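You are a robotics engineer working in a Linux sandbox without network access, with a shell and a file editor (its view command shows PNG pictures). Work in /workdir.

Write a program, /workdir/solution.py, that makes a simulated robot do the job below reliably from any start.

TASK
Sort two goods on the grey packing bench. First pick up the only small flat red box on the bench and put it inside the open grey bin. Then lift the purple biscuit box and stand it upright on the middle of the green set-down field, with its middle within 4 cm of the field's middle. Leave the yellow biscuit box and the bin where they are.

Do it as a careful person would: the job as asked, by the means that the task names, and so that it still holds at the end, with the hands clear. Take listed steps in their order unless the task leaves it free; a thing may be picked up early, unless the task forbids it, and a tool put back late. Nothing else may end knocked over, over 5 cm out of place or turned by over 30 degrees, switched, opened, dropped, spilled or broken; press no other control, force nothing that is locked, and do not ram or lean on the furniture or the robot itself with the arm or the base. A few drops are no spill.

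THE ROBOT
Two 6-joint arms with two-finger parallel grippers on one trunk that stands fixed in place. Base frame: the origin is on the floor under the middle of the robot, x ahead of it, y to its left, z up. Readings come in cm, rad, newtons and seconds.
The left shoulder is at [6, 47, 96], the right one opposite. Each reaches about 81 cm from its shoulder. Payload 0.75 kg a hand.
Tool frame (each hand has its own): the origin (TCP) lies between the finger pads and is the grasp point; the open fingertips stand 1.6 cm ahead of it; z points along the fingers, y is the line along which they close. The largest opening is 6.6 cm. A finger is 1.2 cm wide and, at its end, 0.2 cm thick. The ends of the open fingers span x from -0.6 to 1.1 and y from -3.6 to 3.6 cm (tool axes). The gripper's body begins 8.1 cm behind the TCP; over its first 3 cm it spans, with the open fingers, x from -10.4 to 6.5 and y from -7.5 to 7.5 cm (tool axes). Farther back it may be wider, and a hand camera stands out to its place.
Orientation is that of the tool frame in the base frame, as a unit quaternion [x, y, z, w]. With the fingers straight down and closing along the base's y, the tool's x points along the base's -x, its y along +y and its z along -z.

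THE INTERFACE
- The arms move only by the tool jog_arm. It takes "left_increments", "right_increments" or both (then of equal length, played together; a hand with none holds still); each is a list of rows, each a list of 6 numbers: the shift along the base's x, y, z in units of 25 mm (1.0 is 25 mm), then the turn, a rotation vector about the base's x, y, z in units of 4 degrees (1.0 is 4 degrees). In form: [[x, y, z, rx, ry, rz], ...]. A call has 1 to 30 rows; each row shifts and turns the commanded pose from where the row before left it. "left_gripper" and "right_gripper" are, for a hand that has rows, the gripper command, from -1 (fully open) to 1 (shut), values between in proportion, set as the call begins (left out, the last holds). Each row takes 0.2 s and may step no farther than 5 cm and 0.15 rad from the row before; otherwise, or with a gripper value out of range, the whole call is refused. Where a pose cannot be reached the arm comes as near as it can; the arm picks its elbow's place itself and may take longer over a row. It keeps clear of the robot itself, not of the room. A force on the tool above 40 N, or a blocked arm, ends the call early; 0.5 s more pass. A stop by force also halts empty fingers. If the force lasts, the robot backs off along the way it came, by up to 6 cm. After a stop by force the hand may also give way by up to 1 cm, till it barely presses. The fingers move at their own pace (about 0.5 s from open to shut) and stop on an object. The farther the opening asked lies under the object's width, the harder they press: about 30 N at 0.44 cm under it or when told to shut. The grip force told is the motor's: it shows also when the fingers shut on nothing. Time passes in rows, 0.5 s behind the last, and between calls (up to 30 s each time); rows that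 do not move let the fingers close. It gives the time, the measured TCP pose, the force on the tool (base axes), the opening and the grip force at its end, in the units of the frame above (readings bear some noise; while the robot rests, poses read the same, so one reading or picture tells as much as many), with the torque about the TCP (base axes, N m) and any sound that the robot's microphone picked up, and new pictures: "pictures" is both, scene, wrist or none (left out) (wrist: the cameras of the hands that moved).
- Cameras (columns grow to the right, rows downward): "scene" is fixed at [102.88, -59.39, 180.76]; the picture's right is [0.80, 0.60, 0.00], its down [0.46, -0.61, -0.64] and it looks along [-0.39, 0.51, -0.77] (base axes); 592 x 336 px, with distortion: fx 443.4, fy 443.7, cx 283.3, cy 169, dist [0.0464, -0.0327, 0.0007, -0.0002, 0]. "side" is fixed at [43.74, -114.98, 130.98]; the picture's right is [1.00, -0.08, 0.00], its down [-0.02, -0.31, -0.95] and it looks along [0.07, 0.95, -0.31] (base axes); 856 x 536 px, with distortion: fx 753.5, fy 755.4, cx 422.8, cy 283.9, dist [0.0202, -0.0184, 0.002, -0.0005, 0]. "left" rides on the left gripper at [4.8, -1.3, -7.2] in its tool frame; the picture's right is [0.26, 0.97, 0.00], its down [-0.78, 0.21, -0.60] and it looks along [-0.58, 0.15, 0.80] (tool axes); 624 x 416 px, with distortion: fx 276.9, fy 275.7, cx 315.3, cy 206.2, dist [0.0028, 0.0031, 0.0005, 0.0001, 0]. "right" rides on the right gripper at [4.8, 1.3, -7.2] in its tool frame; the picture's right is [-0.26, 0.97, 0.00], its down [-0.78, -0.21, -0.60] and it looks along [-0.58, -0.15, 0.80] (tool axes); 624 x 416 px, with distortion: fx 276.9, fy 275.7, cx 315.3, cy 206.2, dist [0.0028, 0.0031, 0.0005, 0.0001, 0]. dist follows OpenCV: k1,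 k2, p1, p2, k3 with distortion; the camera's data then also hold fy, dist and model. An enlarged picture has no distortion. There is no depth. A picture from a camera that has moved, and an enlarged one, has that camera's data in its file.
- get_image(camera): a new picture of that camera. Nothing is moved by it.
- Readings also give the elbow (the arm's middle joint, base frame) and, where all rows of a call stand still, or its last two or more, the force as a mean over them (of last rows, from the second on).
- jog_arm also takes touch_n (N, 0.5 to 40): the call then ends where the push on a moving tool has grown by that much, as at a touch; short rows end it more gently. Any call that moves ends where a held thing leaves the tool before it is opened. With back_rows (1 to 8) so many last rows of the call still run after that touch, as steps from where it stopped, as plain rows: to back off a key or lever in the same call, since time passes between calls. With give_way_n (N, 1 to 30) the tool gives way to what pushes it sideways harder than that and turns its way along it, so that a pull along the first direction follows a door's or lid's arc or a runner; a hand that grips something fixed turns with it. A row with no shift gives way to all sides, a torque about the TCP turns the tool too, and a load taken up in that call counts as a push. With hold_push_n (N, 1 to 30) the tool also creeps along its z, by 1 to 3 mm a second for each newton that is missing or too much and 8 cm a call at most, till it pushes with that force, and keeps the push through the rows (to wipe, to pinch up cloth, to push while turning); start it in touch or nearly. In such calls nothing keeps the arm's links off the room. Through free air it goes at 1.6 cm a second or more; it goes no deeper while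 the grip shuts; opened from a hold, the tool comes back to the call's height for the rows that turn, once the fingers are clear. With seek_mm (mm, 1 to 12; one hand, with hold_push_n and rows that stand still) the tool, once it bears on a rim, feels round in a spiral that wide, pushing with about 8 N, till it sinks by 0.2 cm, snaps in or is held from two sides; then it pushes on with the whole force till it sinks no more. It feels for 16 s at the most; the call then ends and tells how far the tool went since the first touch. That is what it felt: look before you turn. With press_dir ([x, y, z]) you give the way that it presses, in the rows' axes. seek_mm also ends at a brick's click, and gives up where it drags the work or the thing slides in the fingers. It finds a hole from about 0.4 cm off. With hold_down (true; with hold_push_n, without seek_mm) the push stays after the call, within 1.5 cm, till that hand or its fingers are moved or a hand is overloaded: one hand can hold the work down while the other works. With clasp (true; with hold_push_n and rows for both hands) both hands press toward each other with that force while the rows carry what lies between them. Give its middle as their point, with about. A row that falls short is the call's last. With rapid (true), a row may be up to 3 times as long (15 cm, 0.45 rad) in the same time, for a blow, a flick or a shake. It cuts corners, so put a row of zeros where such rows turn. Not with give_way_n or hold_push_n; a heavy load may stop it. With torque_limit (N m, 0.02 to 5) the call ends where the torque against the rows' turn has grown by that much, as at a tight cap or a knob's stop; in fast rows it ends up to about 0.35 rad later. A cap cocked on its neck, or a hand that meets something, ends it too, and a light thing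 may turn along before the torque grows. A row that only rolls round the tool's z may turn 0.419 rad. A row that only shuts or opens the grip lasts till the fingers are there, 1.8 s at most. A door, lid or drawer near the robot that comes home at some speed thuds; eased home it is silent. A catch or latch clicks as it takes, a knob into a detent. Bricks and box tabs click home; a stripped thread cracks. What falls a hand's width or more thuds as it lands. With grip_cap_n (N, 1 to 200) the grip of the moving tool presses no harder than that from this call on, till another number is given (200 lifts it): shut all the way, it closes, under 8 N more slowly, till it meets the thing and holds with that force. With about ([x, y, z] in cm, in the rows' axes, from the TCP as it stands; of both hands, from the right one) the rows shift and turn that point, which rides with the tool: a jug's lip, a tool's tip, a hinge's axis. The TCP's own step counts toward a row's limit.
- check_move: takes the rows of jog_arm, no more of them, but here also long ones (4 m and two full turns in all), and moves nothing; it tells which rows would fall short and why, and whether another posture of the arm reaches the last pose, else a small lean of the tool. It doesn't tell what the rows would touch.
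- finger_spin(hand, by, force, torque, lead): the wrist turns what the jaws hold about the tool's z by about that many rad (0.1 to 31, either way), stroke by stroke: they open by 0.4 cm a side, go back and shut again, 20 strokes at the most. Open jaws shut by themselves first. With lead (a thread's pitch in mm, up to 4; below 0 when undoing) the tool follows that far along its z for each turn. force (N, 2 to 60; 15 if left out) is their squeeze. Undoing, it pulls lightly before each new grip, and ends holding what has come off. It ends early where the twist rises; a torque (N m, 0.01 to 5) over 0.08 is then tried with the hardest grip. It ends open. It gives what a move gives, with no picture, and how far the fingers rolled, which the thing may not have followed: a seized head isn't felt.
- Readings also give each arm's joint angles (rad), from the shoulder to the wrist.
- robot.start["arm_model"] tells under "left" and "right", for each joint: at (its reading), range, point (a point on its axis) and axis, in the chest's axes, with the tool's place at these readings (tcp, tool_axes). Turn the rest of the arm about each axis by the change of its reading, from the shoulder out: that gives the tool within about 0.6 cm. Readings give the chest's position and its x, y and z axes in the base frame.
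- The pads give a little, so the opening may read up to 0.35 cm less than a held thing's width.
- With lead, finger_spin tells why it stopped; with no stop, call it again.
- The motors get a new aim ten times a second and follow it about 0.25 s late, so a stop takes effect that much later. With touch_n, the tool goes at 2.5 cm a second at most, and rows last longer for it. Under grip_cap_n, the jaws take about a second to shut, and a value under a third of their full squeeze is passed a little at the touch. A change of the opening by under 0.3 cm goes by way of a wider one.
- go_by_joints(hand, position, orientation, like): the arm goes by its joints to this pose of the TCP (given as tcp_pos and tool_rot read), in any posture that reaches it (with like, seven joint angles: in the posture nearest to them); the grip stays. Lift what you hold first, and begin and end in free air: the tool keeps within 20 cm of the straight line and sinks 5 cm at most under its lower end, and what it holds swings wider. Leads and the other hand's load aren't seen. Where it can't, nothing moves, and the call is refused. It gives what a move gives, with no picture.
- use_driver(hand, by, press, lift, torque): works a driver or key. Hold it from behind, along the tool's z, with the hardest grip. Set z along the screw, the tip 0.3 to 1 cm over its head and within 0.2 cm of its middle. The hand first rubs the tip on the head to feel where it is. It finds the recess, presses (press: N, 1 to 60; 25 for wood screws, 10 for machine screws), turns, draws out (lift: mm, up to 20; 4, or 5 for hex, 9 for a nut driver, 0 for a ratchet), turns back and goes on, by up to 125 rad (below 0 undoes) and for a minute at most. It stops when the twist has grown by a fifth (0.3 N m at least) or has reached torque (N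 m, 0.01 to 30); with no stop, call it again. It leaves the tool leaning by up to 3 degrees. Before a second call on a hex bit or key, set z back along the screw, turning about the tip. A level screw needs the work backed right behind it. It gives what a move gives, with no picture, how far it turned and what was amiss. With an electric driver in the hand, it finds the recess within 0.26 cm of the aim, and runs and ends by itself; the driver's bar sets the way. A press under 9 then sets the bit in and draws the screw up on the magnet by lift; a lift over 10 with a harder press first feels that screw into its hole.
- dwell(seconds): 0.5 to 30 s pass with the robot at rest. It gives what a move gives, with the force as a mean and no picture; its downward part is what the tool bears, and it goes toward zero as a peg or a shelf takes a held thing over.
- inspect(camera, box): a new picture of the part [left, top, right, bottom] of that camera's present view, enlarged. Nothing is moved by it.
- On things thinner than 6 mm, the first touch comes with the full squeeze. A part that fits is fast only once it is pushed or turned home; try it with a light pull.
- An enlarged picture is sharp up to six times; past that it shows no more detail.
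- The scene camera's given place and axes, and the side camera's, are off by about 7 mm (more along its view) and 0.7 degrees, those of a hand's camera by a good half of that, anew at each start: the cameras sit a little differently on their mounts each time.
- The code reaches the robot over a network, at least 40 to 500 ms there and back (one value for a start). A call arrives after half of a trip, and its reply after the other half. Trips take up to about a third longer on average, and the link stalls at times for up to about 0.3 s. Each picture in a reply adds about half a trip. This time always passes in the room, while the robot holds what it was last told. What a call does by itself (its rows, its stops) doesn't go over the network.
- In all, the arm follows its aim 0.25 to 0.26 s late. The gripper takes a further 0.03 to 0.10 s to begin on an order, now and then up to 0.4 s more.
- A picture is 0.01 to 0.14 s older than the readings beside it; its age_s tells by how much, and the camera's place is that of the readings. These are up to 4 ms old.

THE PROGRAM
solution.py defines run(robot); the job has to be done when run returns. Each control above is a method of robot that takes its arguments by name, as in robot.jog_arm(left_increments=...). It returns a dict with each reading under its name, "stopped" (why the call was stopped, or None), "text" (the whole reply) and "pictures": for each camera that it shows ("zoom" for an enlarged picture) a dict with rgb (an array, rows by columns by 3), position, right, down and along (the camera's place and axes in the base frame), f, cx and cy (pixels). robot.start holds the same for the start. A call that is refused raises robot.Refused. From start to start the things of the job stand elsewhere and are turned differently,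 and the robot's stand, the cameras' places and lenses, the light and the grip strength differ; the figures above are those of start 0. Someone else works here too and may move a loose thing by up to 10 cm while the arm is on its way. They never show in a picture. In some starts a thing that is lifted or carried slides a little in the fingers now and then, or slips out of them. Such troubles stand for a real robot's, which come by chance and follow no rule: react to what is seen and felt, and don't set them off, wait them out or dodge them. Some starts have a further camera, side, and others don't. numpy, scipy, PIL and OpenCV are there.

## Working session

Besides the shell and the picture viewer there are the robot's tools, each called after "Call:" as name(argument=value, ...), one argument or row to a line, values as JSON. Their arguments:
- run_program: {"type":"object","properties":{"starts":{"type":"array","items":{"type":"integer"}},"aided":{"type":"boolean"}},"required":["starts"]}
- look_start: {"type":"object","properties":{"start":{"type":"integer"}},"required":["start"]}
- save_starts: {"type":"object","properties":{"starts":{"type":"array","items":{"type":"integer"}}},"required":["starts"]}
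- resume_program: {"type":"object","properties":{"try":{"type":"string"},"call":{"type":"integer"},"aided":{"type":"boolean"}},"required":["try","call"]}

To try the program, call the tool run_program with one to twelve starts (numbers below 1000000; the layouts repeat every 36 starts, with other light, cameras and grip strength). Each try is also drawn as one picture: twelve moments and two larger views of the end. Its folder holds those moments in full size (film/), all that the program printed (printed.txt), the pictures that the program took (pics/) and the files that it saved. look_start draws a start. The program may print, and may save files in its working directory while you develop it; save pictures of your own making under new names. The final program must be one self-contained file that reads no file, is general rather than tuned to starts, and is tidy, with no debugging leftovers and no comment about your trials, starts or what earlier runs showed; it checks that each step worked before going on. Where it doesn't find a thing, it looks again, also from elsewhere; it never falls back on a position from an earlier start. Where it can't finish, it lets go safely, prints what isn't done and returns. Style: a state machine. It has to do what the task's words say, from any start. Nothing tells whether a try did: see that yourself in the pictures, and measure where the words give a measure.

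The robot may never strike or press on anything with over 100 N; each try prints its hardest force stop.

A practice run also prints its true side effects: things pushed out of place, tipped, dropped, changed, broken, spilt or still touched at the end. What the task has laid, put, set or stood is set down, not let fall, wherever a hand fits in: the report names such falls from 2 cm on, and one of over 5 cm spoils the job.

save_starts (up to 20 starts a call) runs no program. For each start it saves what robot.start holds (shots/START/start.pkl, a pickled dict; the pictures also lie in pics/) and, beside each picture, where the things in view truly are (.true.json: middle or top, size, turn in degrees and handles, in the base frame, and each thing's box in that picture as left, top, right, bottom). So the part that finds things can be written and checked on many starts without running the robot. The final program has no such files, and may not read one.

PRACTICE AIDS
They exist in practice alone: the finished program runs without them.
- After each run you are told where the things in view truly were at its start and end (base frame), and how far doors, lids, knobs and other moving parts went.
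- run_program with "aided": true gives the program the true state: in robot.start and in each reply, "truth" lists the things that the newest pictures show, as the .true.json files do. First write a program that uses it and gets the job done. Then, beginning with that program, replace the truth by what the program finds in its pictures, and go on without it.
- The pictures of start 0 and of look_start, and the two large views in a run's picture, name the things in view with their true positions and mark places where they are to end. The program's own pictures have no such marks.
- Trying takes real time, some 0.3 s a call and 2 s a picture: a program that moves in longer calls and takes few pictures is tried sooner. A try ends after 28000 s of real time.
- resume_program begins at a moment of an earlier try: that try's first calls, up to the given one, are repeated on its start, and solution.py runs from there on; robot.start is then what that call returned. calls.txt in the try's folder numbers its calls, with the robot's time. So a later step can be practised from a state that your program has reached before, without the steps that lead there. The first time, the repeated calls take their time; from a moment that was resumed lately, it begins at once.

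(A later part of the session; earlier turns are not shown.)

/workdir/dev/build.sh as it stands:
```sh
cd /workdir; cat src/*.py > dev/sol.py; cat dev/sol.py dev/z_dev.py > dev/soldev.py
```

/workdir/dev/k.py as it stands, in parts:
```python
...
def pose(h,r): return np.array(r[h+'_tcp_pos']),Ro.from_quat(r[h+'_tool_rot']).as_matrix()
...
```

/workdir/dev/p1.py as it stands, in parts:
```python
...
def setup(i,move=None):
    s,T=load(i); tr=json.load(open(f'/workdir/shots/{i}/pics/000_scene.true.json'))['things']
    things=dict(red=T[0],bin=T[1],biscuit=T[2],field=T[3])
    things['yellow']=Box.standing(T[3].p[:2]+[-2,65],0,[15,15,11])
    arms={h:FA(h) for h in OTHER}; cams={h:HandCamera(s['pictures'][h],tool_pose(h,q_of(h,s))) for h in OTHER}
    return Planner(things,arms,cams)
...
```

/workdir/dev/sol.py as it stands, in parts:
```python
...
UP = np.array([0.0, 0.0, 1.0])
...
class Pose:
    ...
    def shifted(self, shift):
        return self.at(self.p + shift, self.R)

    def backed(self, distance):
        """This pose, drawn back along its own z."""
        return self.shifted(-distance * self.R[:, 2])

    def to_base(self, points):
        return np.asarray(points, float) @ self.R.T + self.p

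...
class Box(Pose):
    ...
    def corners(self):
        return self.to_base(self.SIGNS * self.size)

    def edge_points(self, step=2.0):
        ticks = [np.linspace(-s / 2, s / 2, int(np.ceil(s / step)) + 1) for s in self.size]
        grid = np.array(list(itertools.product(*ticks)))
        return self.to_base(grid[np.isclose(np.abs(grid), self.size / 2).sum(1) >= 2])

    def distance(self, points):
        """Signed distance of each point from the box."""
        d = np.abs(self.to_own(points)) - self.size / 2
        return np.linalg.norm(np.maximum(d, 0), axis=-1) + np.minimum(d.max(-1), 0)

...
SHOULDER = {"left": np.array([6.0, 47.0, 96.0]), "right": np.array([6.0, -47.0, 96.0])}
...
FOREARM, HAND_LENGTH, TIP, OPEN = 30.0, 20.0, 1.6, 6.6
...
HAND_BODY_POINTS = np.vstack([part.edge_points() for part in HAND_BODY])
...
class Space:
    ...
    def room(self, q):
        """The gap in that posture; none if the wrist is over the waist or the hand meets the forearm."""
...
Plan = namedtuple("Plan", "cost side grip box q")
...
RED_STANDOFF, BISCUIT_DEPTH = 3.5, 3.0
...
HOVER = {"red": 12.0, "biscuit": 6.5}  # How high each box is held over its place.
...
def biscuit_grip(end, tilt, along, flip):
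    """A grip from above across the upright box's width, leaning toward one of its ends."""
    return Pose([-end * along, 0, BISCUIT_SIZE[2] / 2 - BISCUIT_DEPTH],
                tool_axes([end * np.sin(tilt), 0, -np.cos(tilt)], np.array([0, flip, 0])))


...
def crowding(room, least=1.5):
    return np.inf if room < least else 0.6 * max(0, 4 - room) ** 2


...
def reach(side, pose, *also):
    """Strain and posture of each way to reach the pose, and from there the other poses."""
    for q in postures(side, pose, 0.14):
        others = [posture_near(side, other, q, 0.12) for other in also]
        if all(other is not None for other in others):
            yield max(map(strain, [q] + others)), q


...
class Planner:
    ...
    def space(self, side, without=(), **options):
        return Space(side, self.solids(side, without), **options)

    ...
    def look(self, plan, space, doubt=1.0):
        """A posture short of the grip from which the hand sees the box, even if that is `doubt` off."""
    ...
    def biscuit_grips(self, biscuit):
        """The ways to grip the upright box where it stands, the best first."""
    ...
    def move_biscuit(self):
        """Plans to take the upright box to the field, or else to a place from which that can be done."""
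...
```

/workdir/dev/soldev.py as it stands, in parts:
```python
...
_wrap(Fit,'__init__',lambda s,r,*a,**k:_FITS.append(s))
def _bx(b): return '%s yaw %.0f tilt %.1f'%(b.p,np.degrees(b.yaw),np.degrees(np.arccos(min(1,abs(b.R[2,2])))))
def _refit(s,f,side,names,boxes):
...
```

```bash
cd /workdir; grep -l "pinch_red: there is no room" runs/*/printed.txt; grep -l "grip_biscuit: there is no room" runs/*/printed.txt;  grep -l "red box has slid" runs/*/printed.txt; grep -l "pass_red: the red box is no" runs/0{17,18,19,2?,3?}_*/printed.txt; cat dev/p1.py | head -40; nproc
```

```text
runs/023_start195/printed.txt
runs/025_start265/printed.txt
runs/032_start3622/printed.txt
runs/033_start3622/printed.txt
runs/019_start16/printed.txt
runs/019_start2/printed.txt
runs/019_start28/printed.txt
runs/019_start8/printed.txt
runs/022_start146/printed.txt
runs/022_start172/printed.txt
runs/018_start35/printed.txt
runs/022_start157/printed.txt
from util import *
class FA:
    def __init__(s,side): s.side=side; s.q=np.array([0.3*(1 if side=='left' else -1),-0.45,1.75,0,1.75,0]); s.opening=6.6; s.load=None
def setup(i,move=None):
    s,T=load(i); tr=json.load(open(f'/workdir/shots/{i}/pics/000_scene.true.json'))['things']
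    things=dict(red=T[0],bin=T[1],biscuit=T[2],field=T[3])
    things['yellow']=Box.standing(T[3].p[:2]+[-2,65],0,[15,15,11])
    arms={h:FA(h) for h in OTHER}; cams={h:HandCamera(s['pictures'][h],tool_pose(h,q_of(h,s))) for h in OTHER}
    return Planner(things,arms,cams)
def gd(g):
    z=g.R[:,2]; return 'hd%4.0f p%s'%(np.degrees(np.arctan2(z[1],z[0])),np.round(g.to_base([0,0,1.6])[:2],1))
def slope(p): return np.degrees(np.arccos(abs(p.box.R[2,2])))
if __name__=='__main__':
  for i in [int(a) for a in sys.argv[1:]] or range(36):
    P=setup(i); t0=time.time(); pk=P.pinch(); t1=time.time(); out='%2d '%i
    if pk is None: out+='NO PINCH'
    else:
        out+='%s %.1f %s'%(pk.side[0],pk.cost,gd(pk.grip)); lay=P.lay(pk.side,pk.grip)
        if not lay or lay.cost>3.5:
            P.arms[pk.side].q=pk.q; ho=P.hand_over(pk.side,pk.grip); P.arms[pk.side]=FA(pk.side)
            if ho: out+=' pass %.1f %.1f %s %s'%(ho[0].cost,ho[1].cost,ho[0].box.p,gd(ho[1].grip)); lay=P.lay(ho[1].side,ho[1].grip)
            else: out+=' NO PASS'
        out+=' lay %s %.1f sl %.0f room %.1f hand %.1f el %.2f'%(lay.side[0],lay.cost,slope(lay),room_in_bin(P.things['bin'].inverse()@lay.box),P.space(lay.side,['red','arm'],opening=3.8).room(lay.q),lay.q[2]-CROOK) if lay else ' NO LAY'
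    t2=time.time(); del P.things['red']; mv=P.move_biscuit(); t3=time.time()
    out+=' | B %s %.1f %.1f tilt %.0f d %.0f'%(mv[0].side[0],mv[0].cost,mv[1].cost,np.degrees(np.arccos(-mv[0].grip.R[2,2])),np.linalg.norm((mv[1].box.p-P.things['field'].p)[:2])) if mv else ' NO B'
    print(out,'t %.0f %.0f %.0f'%(t1-t0,t2-t1,t3-t2),flush=True)
2
```

```bash
cd /workdir; grep -v " n1 at" runs/023_start195/trace.txt | cut -c1-200 | head -24; echo; grep -v " n1 at" runs/022_start157/trace.txt | cut -c1-200 | awk '/STATE pass_red/{f=1} f' | head -24; cat runs/022_start146/printed.txt; cat runs/022_start172/printed.txt; head -5 dev/util.py
```

```text
   swing left [1 3 5 3 1 2]
   swing right [2 6 5 3 5 2]
STATE survey #2 t=2
   #3 7 l n20 at [ 28.1   53.86 113.64] err [ 0.08  0.04 -0.08] dq [ 5  1  2 -5 -5  9] way +-+--+ F [10.7, 2.4, 11.0] o 6.6
   #5 13 r n21 at [ 27.99 -53.97 113.61] err [-0.03 -0.15 -0.1 ] dq [ -5   3   1  -2   1 -10] way --+--- F [12.0, -2.1, 11.5] o 6.6
  goods #8 scene {'biscuit': '[42.54 -4.31 82.  ] yaw 92 tilt 0.0', 'red': '[42.78 -3.99 88.5 ] yaw -176 tilt 0.0'}
  find_bin #8 [45.28 36.01 81.25] yaw 138 tilt 0.0 q 0.89
  find_field #8 [ 59.6 -14.4  76.5] yaw 90 tilt 0.0 q 0.92
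STATE pinch_red #8 t=13
  plan pinch left cost 4.6 at [37.37 -3.93 88.5 ] z [ 0.98 -0.19  0.  ] grip [ 5.4  -0.41  0.  ] [-0.97  0.26  0.  ] box [42.78 -3.99 88.5 ] yaw -176 tilt 0.0
   #10 32 l n36 at [ 25.94  -4.99 101.2 ] err [ 0.04  0.02 -0.15] dq [ 1 -1  4 -2 -6 -8] way -+-+-+ F [-0.4, 18.4, 2.5] o 6.6
   #11 34 l n5 at [25.84 -5.3  93.62] err [-0.05 -0.07  0.12] dq [-1 -1 -2  1 -1  2] way -+-+++ F [-0.1, 15.9, 6.6] o 6.6
  refit #12 left ['red', 'biscuit'] [41.76 -7.55 88.4 ] yaw -174 tilt 1.1 d [-1.02 -3.57 -0.1 ] match [1.   0.94] [96, 64] mount [-0.29  0.12  0.29]
  reframe scene [-0.62 -2.14 -0.06] now [-0.62 -2.14  0.  ]
  compare_cameras #13 [0.9  0.81] [78, 73]
pinch_red: there is no room to look at the box
STATE recover #13 t=34
   #16 41 l n8 at [20.02 -4.06 93.36] err [ 0.05  0.06 -0.2 ] dq [ 1  2  3  0 -1 -5] way --+-+- F [-0.6, -17.7, -8.8] o 6.6
   #17 44 l n9 at [ 20.01  -4.12 101.11] err [-0.   -0.07 -0.25] dq [ 0  6 -7 -8 -1  2] way -----+ F [-0.3, -1.0, -8.5] o 6.6
   #19 53 l n37 at [ 27.99  53.75 113.53] err [-0.03 -0.07 -0.18] dq [ 2  0  6 -5 -1  3] way +-+-+- F [12.1, 2.7, 8.7] o 6.6
STATE survey #19 t=53
  goods #23 scene {'biscuit': '[41.9  -6.46 82.  ] yaw 93 tilt 0.0', 'red': '[42.17 -6.12 88.5 ] yaw -176 tilt 0.0'}
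  find_bin #23 [44.83 33.72 81.25] yaw 138 tilt 0.0 q 0.89
STATE pinch_red #23 t=53

STATE pass_red #20 t=48
   #21 57 r n7 at [ 36.42  -6.37 105.89] err [ 0.02 -0.03 -0.08] dq [-3  2 -1 -8  4  1] way -----+ F [1.5, 1.6, -10.4] o 1.91
  hold #22 red d [-0.06 -0.02  0.07] [-0.24  0.16 -0.11] [1.] [36] o 1.91 down [ 0. -1.  0.]
   swing left [ 2 -3  1 -8 12  0]
   #27 67 l n5 at [ 20.96   0.81 110.88] err [-0.22 -0.19  0.08] dq [-5  4 -7 -1 -2 -6] way -+-+-- F [3.1, 13.5, -0.9] o 6.62
  refit #28 left ['red'] [ 33.61  -4.72 108.74] yaw 52 tilt 4.6 d [-3.47 -4.75  2.85] match [0.99] [98] mount [-0.24  0.02  0.19]
   #29 69 l n5 at [ 14.85   0.82 112.31] err [-0.04 -0.03  0.11] dq [-1  0 -6 -6  0 -2] way --++-- F [-2.1, -15.3, -1.0] o 6.62
  refit #30 left ['red'] [ 33.06  -5.18 109.45] yaw 52 tilt 5.4 d [-0.54 -0.46  0.71] match [1.] [84] mount [-0.23  0.02  0.19]
   #31 73 l n13 at [ 27.07  -0.55 108.86] err [-0.05 -0.06  0.11] dq [-1 -3 -2 -3  5 -5] way ++-++- F [-3.8, 11.4, 0.8] o 6.62
  refit #32 left ['red'] [ 33.03  -5.15 109.19] yaw 52 tilt 5.5 d [-0.03  0.03 -0.26] match [0.] [0] mount [-0.16  0.02  0.24]
pass_red: the red box is no longer where the left hand saw it
STATE recover #32 t=73
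   #35 79 l n7 at [ 22.33   3.14 108.41] err [-0.05  0.01  0.04] dq [-2 -3 -1 -7  4  2] way --+--+ F [2.4, -14.6, -3.9] o 6.62
   #36 81 l n9 at [ 22.23   3.16 116.5 ] err [-0.09  0.02  0.09] dq [-2 -3  0 -3  2  1] way ----++ F [-1.5, 0.6, -9.2] o 6.62
   #37 83 l n5 at [ 21.94   6.8  122.99] err [-0.21  0.09  0.12] dq [ -7  -6  -1 -11   0   3] way ----++ F [2.3, -3.8, -5.3] o 6.62
   swing left [-2 -2  1  5 -1  3]
  hold #42 red d [-0.08 -0.01  0.02] [-0.11 -0.48 -0.02] [1.] [38] o 1.91 down [ 0.01 -1.   -0.01]
STATE route_red #42 t=90
  find_bin #43 [40.44 29.31 81.25] yaw 132 tilt 0.0 q 1.02
  plan hand_over right cost 0.0 at [ 36.27  -6.4  106.03] z [ 0.26  0.97 -0.01] grip [-5.9  -2.57  0.03] [ 0.97  0.26 -0.01] box [ 37.   0. 106.] yaw 60 tilt 0.0
  plan hand_over left cost 1.5 at [ 34.14   1.65 106.  ] z [ 0.87 -0.5   0.  ] grip [0.  3.3 0. ] [-0. -1.  0.] box [ 37.   0. 106.] yaw 60 tilt 0.0
STATE pass_red #43 t=90
  hold #44 red d [ 0. -0.  0.] [-0.01  0.26 -0.02] [1.] [38] o 1.91 down [ 0.01 -1.   -0.01]
   swing left [ 0  0 -1 -9  4  3]
The red box has slid in the fingers and is put back.
grip_biscuit: the purple box is no longer where the right hand saw it
The red box is in the bin and the purple box stands on the field.
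su pir chl su pir chl ror par ror lar su grb re su grb chl stb su t=310
The red box has slid in the fingers and is put back.
The red box is in the bin and the purple box stands on the field.
su pir chl su pir chl ror par ror lar su grb chl stb su t=263
import sys,pickle,json,glob,time; sys.path.insert(0,'/workdir/dev')
from sol import *
def q_of(h,r): return np.delete(np.array(r[h+'_joint angles']),2)*JOINT_SIGNS[h]
def pose_of(h,r): return Pose(r[h+'_tcp_pos'],Rotation.from_quat(r[h+'_tool_rot']).as_matrix())
def tbox(t):
```

```bash
cd /workdir/dev; cat > p5.py <<'E'
from p1 import *
rng=np.random.default_rng(int(sys.argv[1]))
for i in range(int(sys.argv[1]),36,2):
    out='%2d'%i
    for trial in range(2):
        P=setup(i); del P.things['red']; b=P.things['biscuit']
        if trial:
            for _ in range(50):
                a=rng.uniform(0,6.3); c=b.shifted(rng.uniform(4,10)*np.array([np.cos(a),np.sin(a),0]))
                if P.things['bin'].distance(c.edge_points()).min()>2 and c.corners()[:,0].min()>19: break
            P.things['biscuit']=c
        out+=' |'
        for k in range(3):
            t=time.time(); mv=P.move_biscuit(); t=time.time()-t
            if not mv: out+=' NONE'; break
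            take,put=mv; ok=P.look(take,P.space(take.side)) is not None
            out+=' %s %.1f %.1f %s t%.0f'%(take.side[0],take.cost,put.cost,'ok' if ok else 'NOLOOK',t)
            if np.linalg.norm((put.box.p-P.things['field'].p)[:2])<3: break
            P.things['biscuit']=put.box
    print(out,flush=True)
E
(OMP_NUM_THREADS=1 timeout 560 python p5.py 0 > p5a.txt 2>&1 &  OMP_NUM_THREADS=1 timeout 560 python p5.py 1 > p5b.txt 2>&1; wait); sort -n p5a.txt p5b.txt
```

```text
 0 | r 1.2 0.4 ok t1 | r 1.2 0.5 ok t2
 1 | r 0.6 0.4 ok t3 | r 0.6 0.5 ok t2
 2 | r 0.7 0.9 ok t2 | r 1.2 0.7 ok t2
 3 | r 1.3 0.3 ok t1 | r 0.7 0.2 ok t0
 4 | r 0.3 0.7 ok t1 | r 0.4 0.6 ok t2
 5 | r 0.8 0.6 ok t2 | r 0.5 0.9 ok t2
 6 | r 0.6 0.6 ok t2 | r 0.5 0.6 ok t2
 7 | r 1.4 0.8 ok t1 | r 0.8 0.6 ok t3
 8 | r 0.8 0.8 ok t3 | r 0.8 0.8 ok t3
 9 | l 2.0 1.7 ok t34 r 1.1 0.4 ok t2 | NONE
10 | r 1.1 1.0 ok t1 | r 0.5 1.0 ok t2
11 | r 0.5 0.6 ok t2 | r 0.5 0.6 ok t2
12 | r 1.1 0.8 ok t3 | r 1.8 0.8 ok t3
13 | l 0.4 0.8 ok t36 r 0.4 0.1 ok t2 | l 0.4 0.7 ok t33 r 0.4 0.1 ok t2
14 | r 1.0 0.4 ok t1 | r 0.9 0.3 ok t1
15 | r 0.7 0.5 ok t2 | r 0.7 0.6 ok t2
16 | r 0.3 0.5 ok t3 | r 0.3 0.5 ok t3
17 | r 0.7 0.3 ok t2 | r 0.7 0.4 ok t2
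18 | r 0.7 0.8 ok t2 | r 0.6 0.9 ok t3
19 | r 0.5 0.7 ok t2 | r 0.5 0.7 ok t2
20 | r 0.4 0.7 ok t2 | r 0.5 0.7 ok t3
21 | r 0.5 0.7 ok t1 | r 0.5 0.8 ok t1
22 | r 1.9 0.5 ok t3 | NONE
23 | r 0.6 0.2 ok t0 | r 0.3 0.5 ok t1
24 | r 0.8 0.3 ok t1 | r 0.5 0.8 ok t1
25 | r 1.3 0.2 ok t0 | r 0.9 0.5 ok t2
26 | r 1.5 0.7 ok t1 | r 1.1 2.1 ok t1
27 | r 0.9 0.3 ok t1 | r 0.9 0.4 ok t1
28 | r 0.5 0.6 ok t2 | r 0.7 0.6 ok t2
29 | r 0.3 0.6 ok t1 | r 0.3 0.6 ok t1
30 | r 0.7 0.7 ok t2 | r 0.5 0.7 ok t1
31 | l 1.5 1.6 ok t35 r 1.1 0.4 ok t1 | l 1.1 1.7 ok t32 r 0.9 0.2 ok t1
32 | r 0.8 0.8 ok t3 | r 1.1 0.7 ok t3
33 | r 0.7 0.7 ok t3 | r 0.5 0.9 ok t2
34 | r 0.3 0.5 ok t3 | r 0.4 0.5 ok t3
35 | r 0.5 0.6 ok t1 | r 0.5 0.5 ok t2
```

```bash
cd /workdir/dev; cat > p6.py <<'E'
from p1 import *
for par,want in ((1,9),(0,22)):
  rng=np.random.default_rng(par)
  for i in range(par,want+1,2):
    P=setup(i); del P.things['red']; b=P.things['biscuit']
    for _ in range(50):
        a=rng.uniform(0,6.3); c=b.shifted(rng.uniform(4,10)*np.array([np.cos(a),np.sin(a),0]))
        if P.things['bin'].distance(c.edge_points()).min()>2 and c.corners()[:,0].min()>19: break
    if i==want:
        P.things['biscuit']=c
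        print(i,'from',b.p,'to',c.p,np.degrees(c.yaw),'bin',P.things['bin'].p,np.degrees(P.things['bin'].yaw),'gap',P.things['bin'].distance(c.edge_points()).min(),'field',P.things['field'].p)
        for g in P.biscuit_grips(c)[:8]:
            print('  ',g.side,round(g.cost,1),g.grip.p,g.grip.R[:,2].round(2),'look old',P.look(g,P.space(g.side,['biscuit'])) is not None,'new',P.look(g,P.space(g.side)) is not None)
E
python p6.py
cd ..; echo; for f in runs/0{17,18,19,2?,3?}_*/trace.txt; do grep -H -E "goods.*biscuit|no longer where|does not see" $f | awk -F"'biscuit': '" '/no longer|does not see/{flag=1; next} {split($2,a,"]"); if(flag){print FILENAME, prev, "->", a[1]; flag=0}; prev=a[1]}' | sed "s|^-|${f:5:14}|"; done 2>/dev/null | head -50
```

```text
9 from [52.3 -1.3 82. ] to [56.56285632  3.49869589 82.        ] -31.0 bin [51.6  25.1  81.25] -149.99999999999997 gap 3.7431324175003002 field [ 59.5 -18.   76.5]
22 from [ 48.4 -13.8  82. ] to [ 58.28500916 -13.80753941  82.        ] -48.00000000000001 bin [57.3  21.   81.25] -126.0 gap 9.717760628513673 field [ 64.5 -13.   76.5]

017_start18/tr [ 52.71 -14.94  82.   -> [ 43.42 -15.28  82.  
018_start1/tra [ 46.68 -19.5   82.   -> [ 49.24 -30.87  82.  
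018_start12/tr [ 37.02 -17.7   82.   -> [ 40.9  -24.04  82.  
018_start16/tr [ 28.07 -15.07  82.   -> [ 30.65 -19.07  82.  
018_start35/tr [32.59 -4.97 82.   -> [33.78 -4.58 82.  
019_start16/tr [ 28.2  -13.12  82.   -> [26.18 -6.32 82.  
020_start27/tr [ 52.09 -14.76  82.   -> [ 47.19 -20.09  82.  
021_start115/t [41.86 -4.27 82.   -> [46.64 -2.6  82.  
021_start117/t [54.67 -2.07 82.   -> [52.81 -8.52 82.  
021_start118/t [ 37.97 -22.56  82.   -> [ 36.07 -31.47  82.  
021_start128/t [ 34.88 -28.2   82.   -> [ 35.83 -21.77  82.  
022_start146/t [ 33.2  -22.78  82.   -> [ 35.55 -28.75  82.  
022_start157/t [28.8  5.1 82.  -> [29.1   6.78 82.  
023_start184/t [ 45.71 -20.88  82.   -> [ 52.81 -18.04  82.  
024_start236/t [ 35.42 -27.88  82.   -> [ 41.38 -21.78  82.  
024_start238/t [ 49.17 -13.13  82.   -> [ 53.81 -15.4   82.  
024_start241/t [54.62 -5.49 82.   -> [59.95 -3.43 82.  
025_start252/t [53.34 -5.13 82.   -> [58.23 -8.51 82.  
025_start254/t [ 34.67 -22.39  82.   -> [ 40.57 -29.62  82.  
025_start261/t [51.46 -1.99 82.   -> [46.07 -3.7  82.  
025_start280/t [ 37.43 -23.44  82.   -> [ 33.09 -33.59  82.  
029_start1053/ [52.13 -0.24 82.   -> [58.16  3.67 82.  
029_start1058/ [45.88 -7.31 82.   -> [39.24 -1.13 82.  
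029_start1075/ [47.7  -6.92 82.   -> [49.38 -2.2  82.  
031_start2022/ [ 27.17 -18.31  82.   -> [ 28.67 -25.31  82.  
031_start2025/ [51.14 -0.11 82.   -> [57.19 -7.76 82.  
031_start2028/ [ 37.76 -16.32  82.   -> [ 43.8  -14.26  82.  
031_start2040/ [40.93 -8.4  82.   -> [ 34.14 -10.8   82.  
```

```bash
cd /workdir/dev; cat > p7.py <<'E'
from p1 import *
import sol
def grips(P,biscuit,tilts,alongs,margin=0.14):
    plans=[]
    for side in SHOULDER:
        space=P.space(side,["biscuit"])
        for end,tilt,along,flip in itertools.product((1,-1),np.radians(tilts),alongs,(1,-1)):
            grip=biscuit_grip(end,tilt,along,flip); pose=biscuit@grip
            so=TIP+min((BISCUIT_DEPTH+1.3)/np.cos(tilt),(6.85-along+1.3)/max(np.sin(tilt),.01))
            cost=1.2*tilt**2+0.05*along**2+crowding(biscuit.distance(pose.to_base(HAND_BODY_POINTS)).min()+1.5,2.5)
            for effort,q in reach(side,pose,pose.backed(8.5),pose.shifted(HOVER["biscuit"]*UP)):
                plans.append(Plan(cost+effort+crowding(space.room(q)),side,grip,biscuit,q))
    return sorted((p for p in plans if p.cost<np.inf),key=lambda p:p.cost)
def first(P,c,*a):
    return next((g for g in grips(P,c,*a) if P.look(g,P.space(g.side))),None)
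tot=np.zeros(3,int)
for i in range(int(sys.argv[1]),36,2):
    P=setup(i); del P.things['red']; b=P.things['biscuit']; out=''; n=np.zeros(3,int)
    if b.p[0]<36 and b.p[1]<-8 and b.p[0]>31: continue
    for r,a in itertools.product((5,10),np.arange(12)*np.pi/6):
        c=b.shifted(r*np.array([np.cos(a),np.sin(a),0]))
        if P.things['bin'].distance(c.edge_points()).min()<2 or c.corners()[:,0].min()<19: continue
        P.things['biscuit']=c; n[0]+=1
        if first(P,c,[0,15,30,42,54],(0,2,4)) is None:
            n[1]+=1; g=first(P,c,[66,78,88],(2,4,5))
            out+=' (%.0f,%.0f)'%tuple(c.p[:2])+('%s%.0f/%.0f:%.1f'%(g.side[0],np.degrees(np.arccos(-g.grip.R[2,2])),abs(g.grip.p[0]),g.cost) if g else 'X')
            n[2]+=g is None
    tot+=n
    if n[1]: print('%2d'%i,b.p[:2],'yaw %.0f'%np.degrees(b.yaw),n,out,flush=True)
print(99,tot)
E
(OMP_NUM_THREADS=1 timeout 560 python p7.py 0 > p5a.txt 2>&1 &  OMP_NUM_THREADS=1 timeout 560 python p7.py 1 > p5b.txt 2>&1; wait); sort -n p5a.txt p5b.txt
```

```text
 0 [52.2 -5.9] yaw -2 [24  1  0]  (61,-1)r66/5:4.6
 1 [ 47.1 -20.8] yaw 139 [21  1  1]  (56,-16)X
 3 [48.  -2.4] yaw -171 [15  1  0]  (52,0)r88/5:8.3
 9 [52.3 -1.3] yaw -31 [17  1  1]  (61,4)X
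22 [ 48.4 -13.8] yaw -48 [24  2  2]  (58,-14)X (57,-9)X
99 [247   3   2]
99 [346   3   2]
```

```bash
cd /workdir; sh dev/build.sh; cp dev/sol.py solution.py; cp dev/sol.py dev/sol_final.py; awk 'length>120' solution.py | wc -l; md5sum solution.py; sed -n 1498,1526p solution.py
```

```text
0
c5994aec21a46966c7cf56890c1754da  solution.py
    def lower(self, box, grip):
        """Lower the held box onto that place until it bears, let go of it, and draw the hand back."""
        arm = self.carrier
        name, pose = arm.holding, box @ arm.load.inverse()
        hover = np.clip(arm.tool.p[2] - pose.p[2], 1.0, HOVER[name] - 1)
        start, corners = pose.shifted(hover * UP), box.corners()
        if any(posture_near(arm.side, end, arm.q, 0.07) is None for end in (start, pose, pose.shifted(-UP))):
            raise Setback("the place is out of reach")
        slid = np.linalg.norm(pose.p - (box @ grip).p) > 1.5
        space = self.planner.space(arm.side, opening=RELEASE[name])
        if slid and space.room(posture_near(arm.side, pose, arm.q)) < 0.8:
            raise Setback("the box has slid in the fingers, so that the hand has no room")
        arm.straight(start, within=0.4)
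        foot = pose.to_own(corners[corners[:, 2] < corners[:, 2].min() + 0.1].mean(0))
        lowered = arm.sink(start, foot, hover)
        if name == "red" and lowered < hover - 3.5:
            raise Setback("the red box has met something above its place")
        self.last_set_down = name
        if name == "red":
            arm.open(RELEASE[name])
            arm.straight(arm.tool.backed(5.0), step=0.5)
            self.draw_up(arm, 9.0)
            arm.open()
        else:
            self.things[name] = arm.carried()
            arm.open()
            arm.straight(arm.tool.backed(biscuit_standoff(grip) + 1.5), step=0.6)

    def set_down(self, plan, target):
```

Call:
run_program(
  starts=[3600,3603,3606,3609,3612,3615,3618,3621,3624,3627,3630,3633],
)

```text
start 3600: the program ran to its end; ended at 242 s after 127 calls; force stops 0; side effects: none; picture: runs/034_start3600/film.png
truly, at the start (base frame, cm): small red box middle [52.2, -5.9, 88.5], turned 88.0 degrees; grey order bin middle [70.7, 23.5, 81.2], turned 169.0 degrees; biscuit box middle [52.2, -5.9, 82.0], turned -2.0 degrees; green set-down field top [64.5, -13.0, 76.5], turned -90.0 degrees
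truly, at the end (base frame, cm): small red box middle [71.1, 22.2, 78.0], turned -100.0 degrees; grey order bin middle [70.7, 23.5, 81.2], turned 169.0 degrees; biscuit box middle [65.1, -13.6, 82.0], turned 3.0 degrees; green set-down field top [64.5, -13.0, 76.5], turned -90.0 degrees
truly, parts that move: start button slides from 0 (shut) to 5 (open) mm: -0 at the start, -0 to -0 on the way, -0 at the end; stop button slides from 0 (shut) to 5 (open) mm: -0 at the start, -0 to -0 on the way, -0 at the end; shipping box lid turns from 0 (shut) to 112 (open) degrees: -0 at the start, -0 to -0 on the way, -0 at the end; jog button slides from 0 (shut) to 5 (open) mm: -0 at the start, -0 to -0 on the way, -0 at the end; reset button slides from 0 (shut) to 5 (open) mm: -0 at the start, -0 to -0 on the way, -0 at the end; lane selector turns from -60 (shut) to 60 (open) degrees: -60 at the start, -60 to -60 on the way, -60 at the end
The red box is in the bin and the purple box stands on the field.

start 3603: the program ran to its end; ended at 185 s after 111 calls; force stops 0; side effects: none; picture: runs/034_start3603/film.png
truly, at the start (base frame, cm): small red box middle [48.0, -2.4, 88.5], turned -81.0 degrees; grey order bin middle [49.9, 22.5, 81.2], turned 27.0 degrees; biscuit box middle [48.0, -2.4, 82.0], turned -171.0 degrees; green set-down field top [59.5, -23.0, 76.5], turned -90.0 degrees
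truly, at the end (base frame, cm): small red box middle [50.2, 22.0, 78.0], turned -63.0 degrees; grey order bin middle [49.9, 22.5, 81.2], turned 27.0 degrees; biscuit box middle [59.4, -23.7, 82.0], turned -178.0 degrees; green set-down field top [59.5, -23.0, 76.5], turned -90.0 degrees; biscuit box middle [57.0, 57.7, 82.0], turned -84.0 degrees
truly, parts that move: shipping box lid turns from 0 (shut) to 112 (open) degrees: -0 at the start, -0 to -0 on the way, -0 at the end; start button slides from 0 (shut) to 5 (open) mm: -0 at the start, -0 to -0 on the way, -0 at the end; stop button slides from 0 (shut) to 5 (open) mm: -0 at the start, -0 to -0 on the way, -0 at the end; main switch turns from 0 (shut) to 90 (open) degrees: 90 at the start, 90 to 90 on the way, 90 at the end; jog button slides from 0 (shut) to 5 (open) mm: -0 at the start, -0 to -0 on the way, -0 at the end; lane selector turns from -60 (shut) to 60 (open) degrees: -60 at the start, -60 to -60 on the way, -60 at the end; reset button slides from 0 (shut) to 5 (open) mm: -0 at the start, -0 to -0 on the way, -0 at the end
The red box is in the bin and the purple box stands on the field.

start 3606: the program ran to its end; ended at 202 s after 124 calls; force stops 0; side effects: none; picture: runs/034_start3606/film.png
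truly, at the start (base frame, cm): small red box middle [27.2, -20.0, 88.5], turned -114.0 degrees; grey order bin middle [34.5, 16.1, 81.2], turned 85.0 degrees; biscuit box middle [27.2, -20.0, 82.0], turned 156.0 degrees; green set-down field top [54.5, -13.0, 76.5], turned -90.0 degrees; start button middle [69.0, -33.8, 82.9], slid to -0.0 (shut 0.0, open 0.5); stop button middle [69.0, -40.0, 82.9], slid to -0.0 (shut 0.0, open 0.5); jog button middle [69.0, -46.2, 82.9], slid to -0.0 (shut 0.0, open 0.5)
truly, at the end (base frame, cm): small red box middle [35.1, 15.5, 78.0], turned -2.0 degrees; grey order bin middle [34.5, 16.1, 81.2], turned 85.0 degrees; biscuit box middle [53.4, -12.9, 82.0], turned 73.0 degrees; biscuit box middle [48.1, 54.0, 82.0], turned -84.0 degrees
truly, parts that move: start button slides from 0 (shut) to 5 (open) mm: -0 at the start, -0 to -0 on the way, -0 at the end; stop button slides from 0 (shut) to 5 (open) mm: -0 at the start, -0 to -0 on the way, -0 at the end; jog button slides from 0 (shut) to 5 (open) mm: -0 at the start, -0 to -0 on the way, -0 at the end; shipping box lid turns from 0 (shut) to 112 (open) degrees: -0 at the start, -0 to -0 on the way, -0 at the end; main switch turns from 0 (shut) to 90 (open) degrees: 90 at the start, 90 to 90 on the way, 90 at the end; lane selector turns from -60 (shut) to 60 (open) degrees: -60 at the start, -60 to -60 on the way, -60 at the end; reset button slides from 0 (shut) to 5 (open) mm: -0 at the start, -0 to -0 on the way, -0 at the end
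The red box is in the bin and the purple box stands on the field.

start 3609: the program ran to its end; ended at 568 s after 280 calls; force stops 0; side effects: none; picture: runs/034_start3609/film.png
truly, at the start (base frame, cm): small red box middle [52.3, -1.3, 88.5], turned 59.0 degrees; grey order bin middle [51.6, 25.1, 81.2], turned 120.0 degrees; biscuit box middle [52.3, -1.3, 82.0], turned -31.0 degrees; green set-down field top [59.5, -18.0, 76.5], turned -90.0 degrees
truly, at the end (base frame, cm): small red box middle [47.8, 20.9, 78.0], turned -154.0 degrees; grey order bin middle [51.6, 25.1, 81.2], turned 120.0 degrees; biscuit box middle [59.5, -18.5, 82.0], turned 0.0 degrees; green set-down field top [59.5, -18.0, 76.5], turned -90.0 degrees; biscuit box middle [57.0, 57.6, 82.0], turned -84.0 degrees
truly, parts that move: reset button slides from 0 (shut) to 5 (open) mm: -0 at the start, -0 to -0 on the way, -0 at the end; jog button slides from 0 (shut) to 5 (open) mm: -0 at the start, -0 to -0 on the way, -0 at the end; emergency stop knob slides from 0 (shut) to 13 (open) mm: 0 at the start, 0 to 0 on the way, 0 at the end; stop button slides from 0 (shut) to 5 (open) mm: -0 at the start, -0 to -0 on the way, -0 at the end; front clamp lever turns from -25 (shut) to 25 (open) degrees: -25 at the start, -25 to -25 on the way, -25 at the end; start button slides from 0 (shut) to 5 (open) mm: -0 at the start, -0 to -0 on the way, -0 at the end; back clamp lever turns from -25 (shut) to 25 (open) degrees: -25 at the start, -25 to -25 on the way, -25 at the end; direction selector turns from -45 (shut) to 45 (open) degrees: 45 at the start, 45 to 45 on the way, 45 at the end
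The purple box has slid in the fingers and is put back.
grip_biscuit: the right arm was stopped: stopped in row 8 (right hand): the held thing left the tool; the commanded pose is now the measured one
grip_biscuit: the right arm was stopped: stopped in row 8 (right hand): the held thing left the tool; the commanded pose is now the measured one
The red box is in the bin and the purple box stands on the field.

start 3612: the program ran to its end; ended at 163 s after 107 calls; force stops 0; side effects: none; picture: runs/034_start3612/film.png
truly, at the start (base frame, cm): small red box middle [37.3, -16.2, 88.5], turned -69.0 degrees; grey order bin middle [59.1, 19.4, 81.2], turned -19.0 degrees; biscuit box middle [37.3, -16.2, 82.0], turned -159.0 degrees; green set-down field top [64.5, -18.0, 76.5], turned -90.0 degrees
truly, at the end (base frame, cm): small red box middle [60.1, 21.7, 78.0], turned -108.0 degrees; grey order bin middle [59.1, 19.4, 81.2], turned -19.0 degrees; biscuit box middle [64.9, -18.3, 82.0], turned 180.0 degrees; green set-down field top [64.5, -18.0, 76.5], turned -90.0 degrees; biscuit box middle [56.0, 49.0, 82.0], turned -84.0 degrees
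truly, parts that move: check scale tare button slides from 0 (shut) to 2 (open) mm: -0 at the start, -0 to -0 on the way, -0 at the end; shipping box lid turns from 0 (shut) to 112 (open) degrees: -0 at the start, -0 to -0 on the way, -0 at the end; start button slides from 0 (shut) to 5 (open) mm: -0 at the start, -0 to -0 on the way, -0 at the end; stop button slides from 0 (shut) to 5 (open) mm: -0 at the start, -0 to -0 on the way, -0 at the end; main switch turns from 0 (shut) to 90 (open) degrees: 90 at the start, 90 to 90 on the way, 90 at the end; jog button slides from 0 (shut) to 5 (open) mm: -0 at the start, -0 to -0 on the way, -0 at the end; lane selector turns from -60 (shut) to 60 (open) degrees: -60 at the start, -60 to -60 on the way, -60 at the end; reset button slides from 0 (shut) to 5 (open) mm: -0 at the start, -0 to -0 on the way, -0 at the end
The red box is in the bin and the purple box stands on the field.

start 3615: the program ran to its end; ended at 172 s after 99 calls; force stops 0; side effects: none; picture: runs/034_start3615/film.png
truly, at the start (base frame, cm): small red box middle [41.7, -8.0, 88.5], turned -176.0 degrees; grey order bin middle [44.3, 33.6, 81.2], turned -131.0 degrees; biscuit box middle [41.7, -8.0, 82.0], turned 94.0 degrees; green set-down field top [59.5, -18.0, 76.5], turned -90.0 degrees
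truly, at the end (base frame, cm): small red box middle [44.1, 32.9, 78.0], turned -43.0 degrees; grey order bin middle [44.3, 33.6, 81.2], turned -131.0 degrees; biscuit box middle [60.1, -18.8, 82.0], turned 75.0 degrees; green set-down field top [59.5, -18.0, 76.5], turned -90.0 degrees; biscuit box middle [57.0, 61.9, 82.0], turned -84.0 degrees
truly, parts that move: shipping box lid turns from 0 (shut) to 112 (open) degrees: -0 at the start, -0 to -0 on the way, -0 at the end; start button slides from 0 (shut) to 5 (open) mm: -0 at the start, -0 to -0 on the way, -0 at the end; main switch turns from 0 (shut) to 90 (open) degrees: 90 at the start, 90 to 90 on the way, 90 at the end
The red box is in the bin and the purple box stands on the field.

start 3618: the program ran to its end; ended at 195 s after 121 calls; force stops 0; side effects: none; picture: runs/034_start3618/film.png
truly, at the start (base frame, cm): small red box middle [53.1, -15.7, 88.5], turned -17.0 degrees; grey order bin middle [51.5, 26.2, 81.2], turned -145.0 degrees; biscuit box middle [53.1, -15.7, 82.0], turned -107.0 degrees; green set-down field top [64.5, -23.0, 76.5], turned -90.0 degrees
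truly, at the end (base frame, cm): small red box middle [51.3, 26.5, 78.0], turned 122.0 degrees; grey order bin middle [51.5, 26.2, 81.2], turned -145.0 degrees; biscuit box middle [64.1, -23.5, 82.0], turned -136.0 degrees; green set-down field top [64.5, -23.0, 76.5], turned -90.0 degrees
truly, parts that move: shipping box lid turns from 0 (shut) to 112 (open) degrees: -0 at the start, -0 to -0 on the way, -0 at the end; start button slides from 0 (shut) to 5 (open) mm: -0 at the start, -0 to -0 on the way, -0 at the end; stop button slides from 0 (shut) to 5 (open) mm: -0 at the start, -0 to -0 on the way, -0 at the end; main switch turns from 0 (shut) to 90 (open) degrees: 90 at the start, 90 to 90 on the way, 90 at the end; jog button slides from 0 (shut) to 5 (open) mm: -0 at the start, -0 to -0 on the way, -0 at the end; reset button slides from 0 (shut) to 5 (open) mm: -0 at the start, -0 to -0 on the way, -0 at the end; emergency stop knob slides from 0 (shut) to 13 (open) mm: 0 at the start, 0 to 0 on the way, 0 at the end
The red box is in the bin and the purple box stands on the field.

start 3621: the program ran to its end; ended at 182 s after 106 calls; force stops 0; side effects: none; picture: runs/034_start3621/film.png
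truly, at the start (base frame, cm): small red box middle [45.9, -18.4, 88.5], turned -63.0 degrees; grey order bin middle [46.4, 31.0, 81.2], turned -87.0 degrees; biscuit box middle [45.9, -18.4, 82.0], turned -153.0 degrees; green set-down field top [59.5, -18.0, 76.5], turned -90.0 degrees
truly, at the end (base frame, cm): small red box middle [41.8, 30.4, 78.0], turned 3.0 degrees; grey order bin middle [46.4, 31.0, 81.2], turned -87.0 degrees; biscuit box middle [59.9, -18.8, 82.0], turned -179.0 degrees; green set-down field top [59.5, -18.0, 76.5], turned -90.0 degrees; biscuit box middle [57.0, 52.2, 82.0], turned -84.0 degrees
truly, parts that move: check scale tare button slides from 0 (shut) to 2 (open) mm: -0 at the start, -0 to -0 on the way, -0 at the end; shipping box lid turns from 0 (shut) to 112 (open) degrees: -0 at the start, -0 to -0 on the way, -0 at the end; start button slides from 0 (shut) to 5 (open) mm: -0 at the start, -0 to -0 on the way, -0 at the end; stop button slides from 0 (shut) to 5 (open) mm: -0 at the start, -0 to -0 on the way, -0 at the end; main switch turns from 0 (shut) to 90 (open) degrees: 90 at the start, 90 to 90 on the way, 90 at the end; jog button slides from 0 (shut) to 5 (open) mm: -0 at the start, -0 to -0 on the way, -0 at the end; lane selector turns from -60 (shut) to 60 (open) degrees: -60 at the start, -60 to -60 on the way, -60 at the end; reset button slides from 0 (shut) to 5 (open) mm: -0 at the start, -0 to -0 on the way, -0 at the end
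The red box is in the bin and the purple box stands on the field.

start 3624: the program ran to its end; ended at 180 s after 116 calls; force stops 0; side effects: none; picture: runs/034_start3624/film.png
truly, at the start (base frame, cm): small red box middle [40.7, -8.8, 88.5], turned 122.0 degrees; grey order bin middle [45.2, 17.3, 81.2], turned -160.0 degrees; biscuit box middle [40.7, -8.8, 82.0], turned 33.0 degrees; green set-down field top [59.5, -18.0, 76.5], turned -90.0 degrees
truly, at the end (base frame, cm): small red box middle [45.0, 17.3, 78.0], turned 109.0 degrees; grey order bin middle [45.2, 17.3, 81.2], turned -160.0 degrees; biscuit box middle [59.6, -17.1, 82.0], turned 0.0 degrees; green set-down field top [59.5, -18.0, 76.5], turned -90.0 degrees; biscuit box middle [53.6, 49.0, 82.0], turned -84.0 degrees
truly, parts that move: shipping box lid turns from 0 (shut) to 112 (open) degrees: -0 at the start, -0 to -0 on the way, -0 at the end; start button slides from 0 (shut) to 5 (open) mm: -0 at the start, -0 to -0 on the way, -0 at the end; stop button slides from 0 (shut) to 5 (open) mm: -0 at the start, -0 to -0 on the way, -0 at the end; main switch turns from 0 (shut) to 90 (open) degrees: 90 at the start, 90 to 90 on the way, 90 at the end; jog button slides from 0 (shut) to 5 (open) mm: -0 at the start, -0 to -0 on the way, -0 at the end; lane selector turns from -60 (shut) to 60 (open) degrees: -60 at the start, -60 to -60 on the way, -60 at the end; reset button slides from 0 (shut) to 5 (open) mm: -0 at the start, -0 to -0 on the way, -0 at the end
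The red box is in the bin and the purple box stands on the field.

start 3627: the program ran to its end; ended at 174 s after 115 calls; force stops 0; side effects: none; picture: runs/034_start3627/film.png
truly, at the start (base frame, cm): small red box middle [51.9, -17.0, 88.5], turned 102.0 degrees; grey order bin middle [62.3, 22.4, 81.2], turned -6.0 degrees; biscuit box middle [51.9, -17.0, 82.0], turned 12.0 degrees; green set-down field top [59.5, -13.0, 76.5], turned -90.0 degrees
truly, at the end (base frame, cm): small red box middle [63.9, 26.3, 78.0], turned 82.0 degrees; grey order bin middle [62.3, 22.4, 81.2], turned -6.0 degrees; biscuit box middle [59.5, -14.3, 82.0], turned -3.0 degrees; green set-down field top [59.5, -13.0, 76.5], turned -90.0 degrees; biscuit box middle [57.0, 49.4, 82.0], turned -84.0 degrees
truly, parts that move: shipping box lid turns from 0 (shut) to 112 (open) degrees: -0 at the start, -0 to -0 on the way, -0 at the end; start button slides from 0 (shut) to 5 (open) mm: -0 at the start, -0 to -0 on the way, -0 at the end; stop button slides from 0 (shut) to 5 (open) mm: -0 at the start, -0 to -0 on the way, -0 at the end; main switch turns from 0 (shut) to 90 (open) degrees: 90 at the start, 90 to 90 on the way, 90 at the end; jog button slides from 0 (shut) to 5 (open) mm: -0 at the start, -0 to -0 on the way, -0 at the end; reset button slides from 0 (shut) to 5 (open) mm: -0 at the start, -0 to -0 on the way, -0 at the end; lane selector turns from -60 (shut) to 60 (open) degrees: -60 at the start, -60 to -60 on the way, -60 at the end
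The red box is in the bin and the purple box stands on the field.

start 3630: the program ran to its end; ended at 258 s after 139 calls; force stops 0; side effects: none; picture: runs/034_start3630/film.png
truly, at the start (base frame, cm): small red box middle [25.0, -7.0, 88.5], turned 153.0 degrees; grey order bin middle [34.9, 17.0, 81.2], turned -99.0 degrees; biscuit box middle [25.0, -7.0, 82.0], turned 63.0 degrees; green set-down field top [54.5, -13.0, 76.5], turned -90.0 degrees
truly, at the end (base frame, cm): small red box middle [32.3, 16.7, 78.0], turned 179.0 degrees; grey order bin middle [34.9, 17.0, 81.2], turned -99.0 degrees; biscuit box middle [54.8, -13.0, 82.0], turned 0.0 degrees; green set-down field top [54.5, -13.0, 76.5], turned -90.0 degrees; biscuit box middle [45.4, 54.0, 82.0], turned -84.0 degrees
truly, parts that move: shipping box lid turns from 0 (shut) to 112 (open) degrees: -0 at the start, -0 to -0 on the way, -0 at the end; start button slides from 0 (shut) to 5 (open) mm: -0 at the start, -0 to -0 on the way, -0 at the end; stop button slides from 0 (shut) to 5 (open) mm: -0 at the start, -0 to -0 on the way, -0 at the end; main switch turns from 0 (shut) to 90 (open) degrees: 90 at the start, 90 to 90 on the way, 90 at the end; jog button slides from 0 (shut) to 5 (open) mm: -0 at the start, -0 to -0 on the way, -0 at the end; lane selector turns from -60 (shut) to 60 (open) degrees: -60 at the start, -60 to -60 on the way, -60 at the end; reset button slides from 0 (shut) to 5 (open) mm: -0 at the start, -0 to -0 on the way, -0 at the end
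grip_biscuit: the purple box is no longer where the right hand saw it
The red box is in the bin and the purple box stands on the field.

start 3633: the program ran to its end; ended at 266 s after 146 calls; force stops 0; side effects: none; picture: runs/034_start3633/film.png
truly, at the start (base frame, cm): small red box middle [40.3, -19.1, 88.5], turned 87.0 degrees; grey order bin middle [45.9, 21.4, 81.2], turned 157.0 degrees; biscuit box middle [40.3, -19.1, 82.0], turned -3.0 degrees; green set-down field top [64.5, -23.0, 76.5], turned -90.0 degrees
truly, at the end (base frame, cm): small red box middle [46.1, 21.5, 78.0], turned 69.0 degrees; grey order bin middle [45.9, 21.4, 81.2], turned 157.0 degrees; biscuit box middle [64.4, -23.5, 82.0], turned 0.0 degrees; green set-down field top [64.5, -23.0, 76.5], turned -90.0 degrees
truly, parts that move: start button slides from 0 (shut) to 5 (open) mm: -0 at the start, -0 to -0 on the way, -0 at the end; stop button slides from 0 (shut) to 5 (open) mm: -0 at the start, -0 to -0 on the way, -0 at the end; shipping box lid turns from 0 (shut) to 112 (open) degrees: -0 at the start, -0 to -0 on the way, -0 at the end; main switch turns from 0 (shut) to 90 (open) degrees: 90 at the start, 90 to 90 on the way, 90 at the end; jog button slides from 0 (shut) to 5 (open) mm: -0 at the start, -0 to -0 on the way, -0 at the end; lane selector turns from -60 (shut) to 60 (open) degrees: -60 at the start, -60 to -60 on the way, -60 at the end; reset button slides from 0 (shut) to 5 (open) mm: -0 at the start, -0 to -0 on the way, -0 at the end
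grip_biscuit: the right arm was stopped: stopped in row 8 (right hand): the held thing left the tool; the commanded pose is now the measured one
The red box is in the bin and the purple box stands on the field.
```

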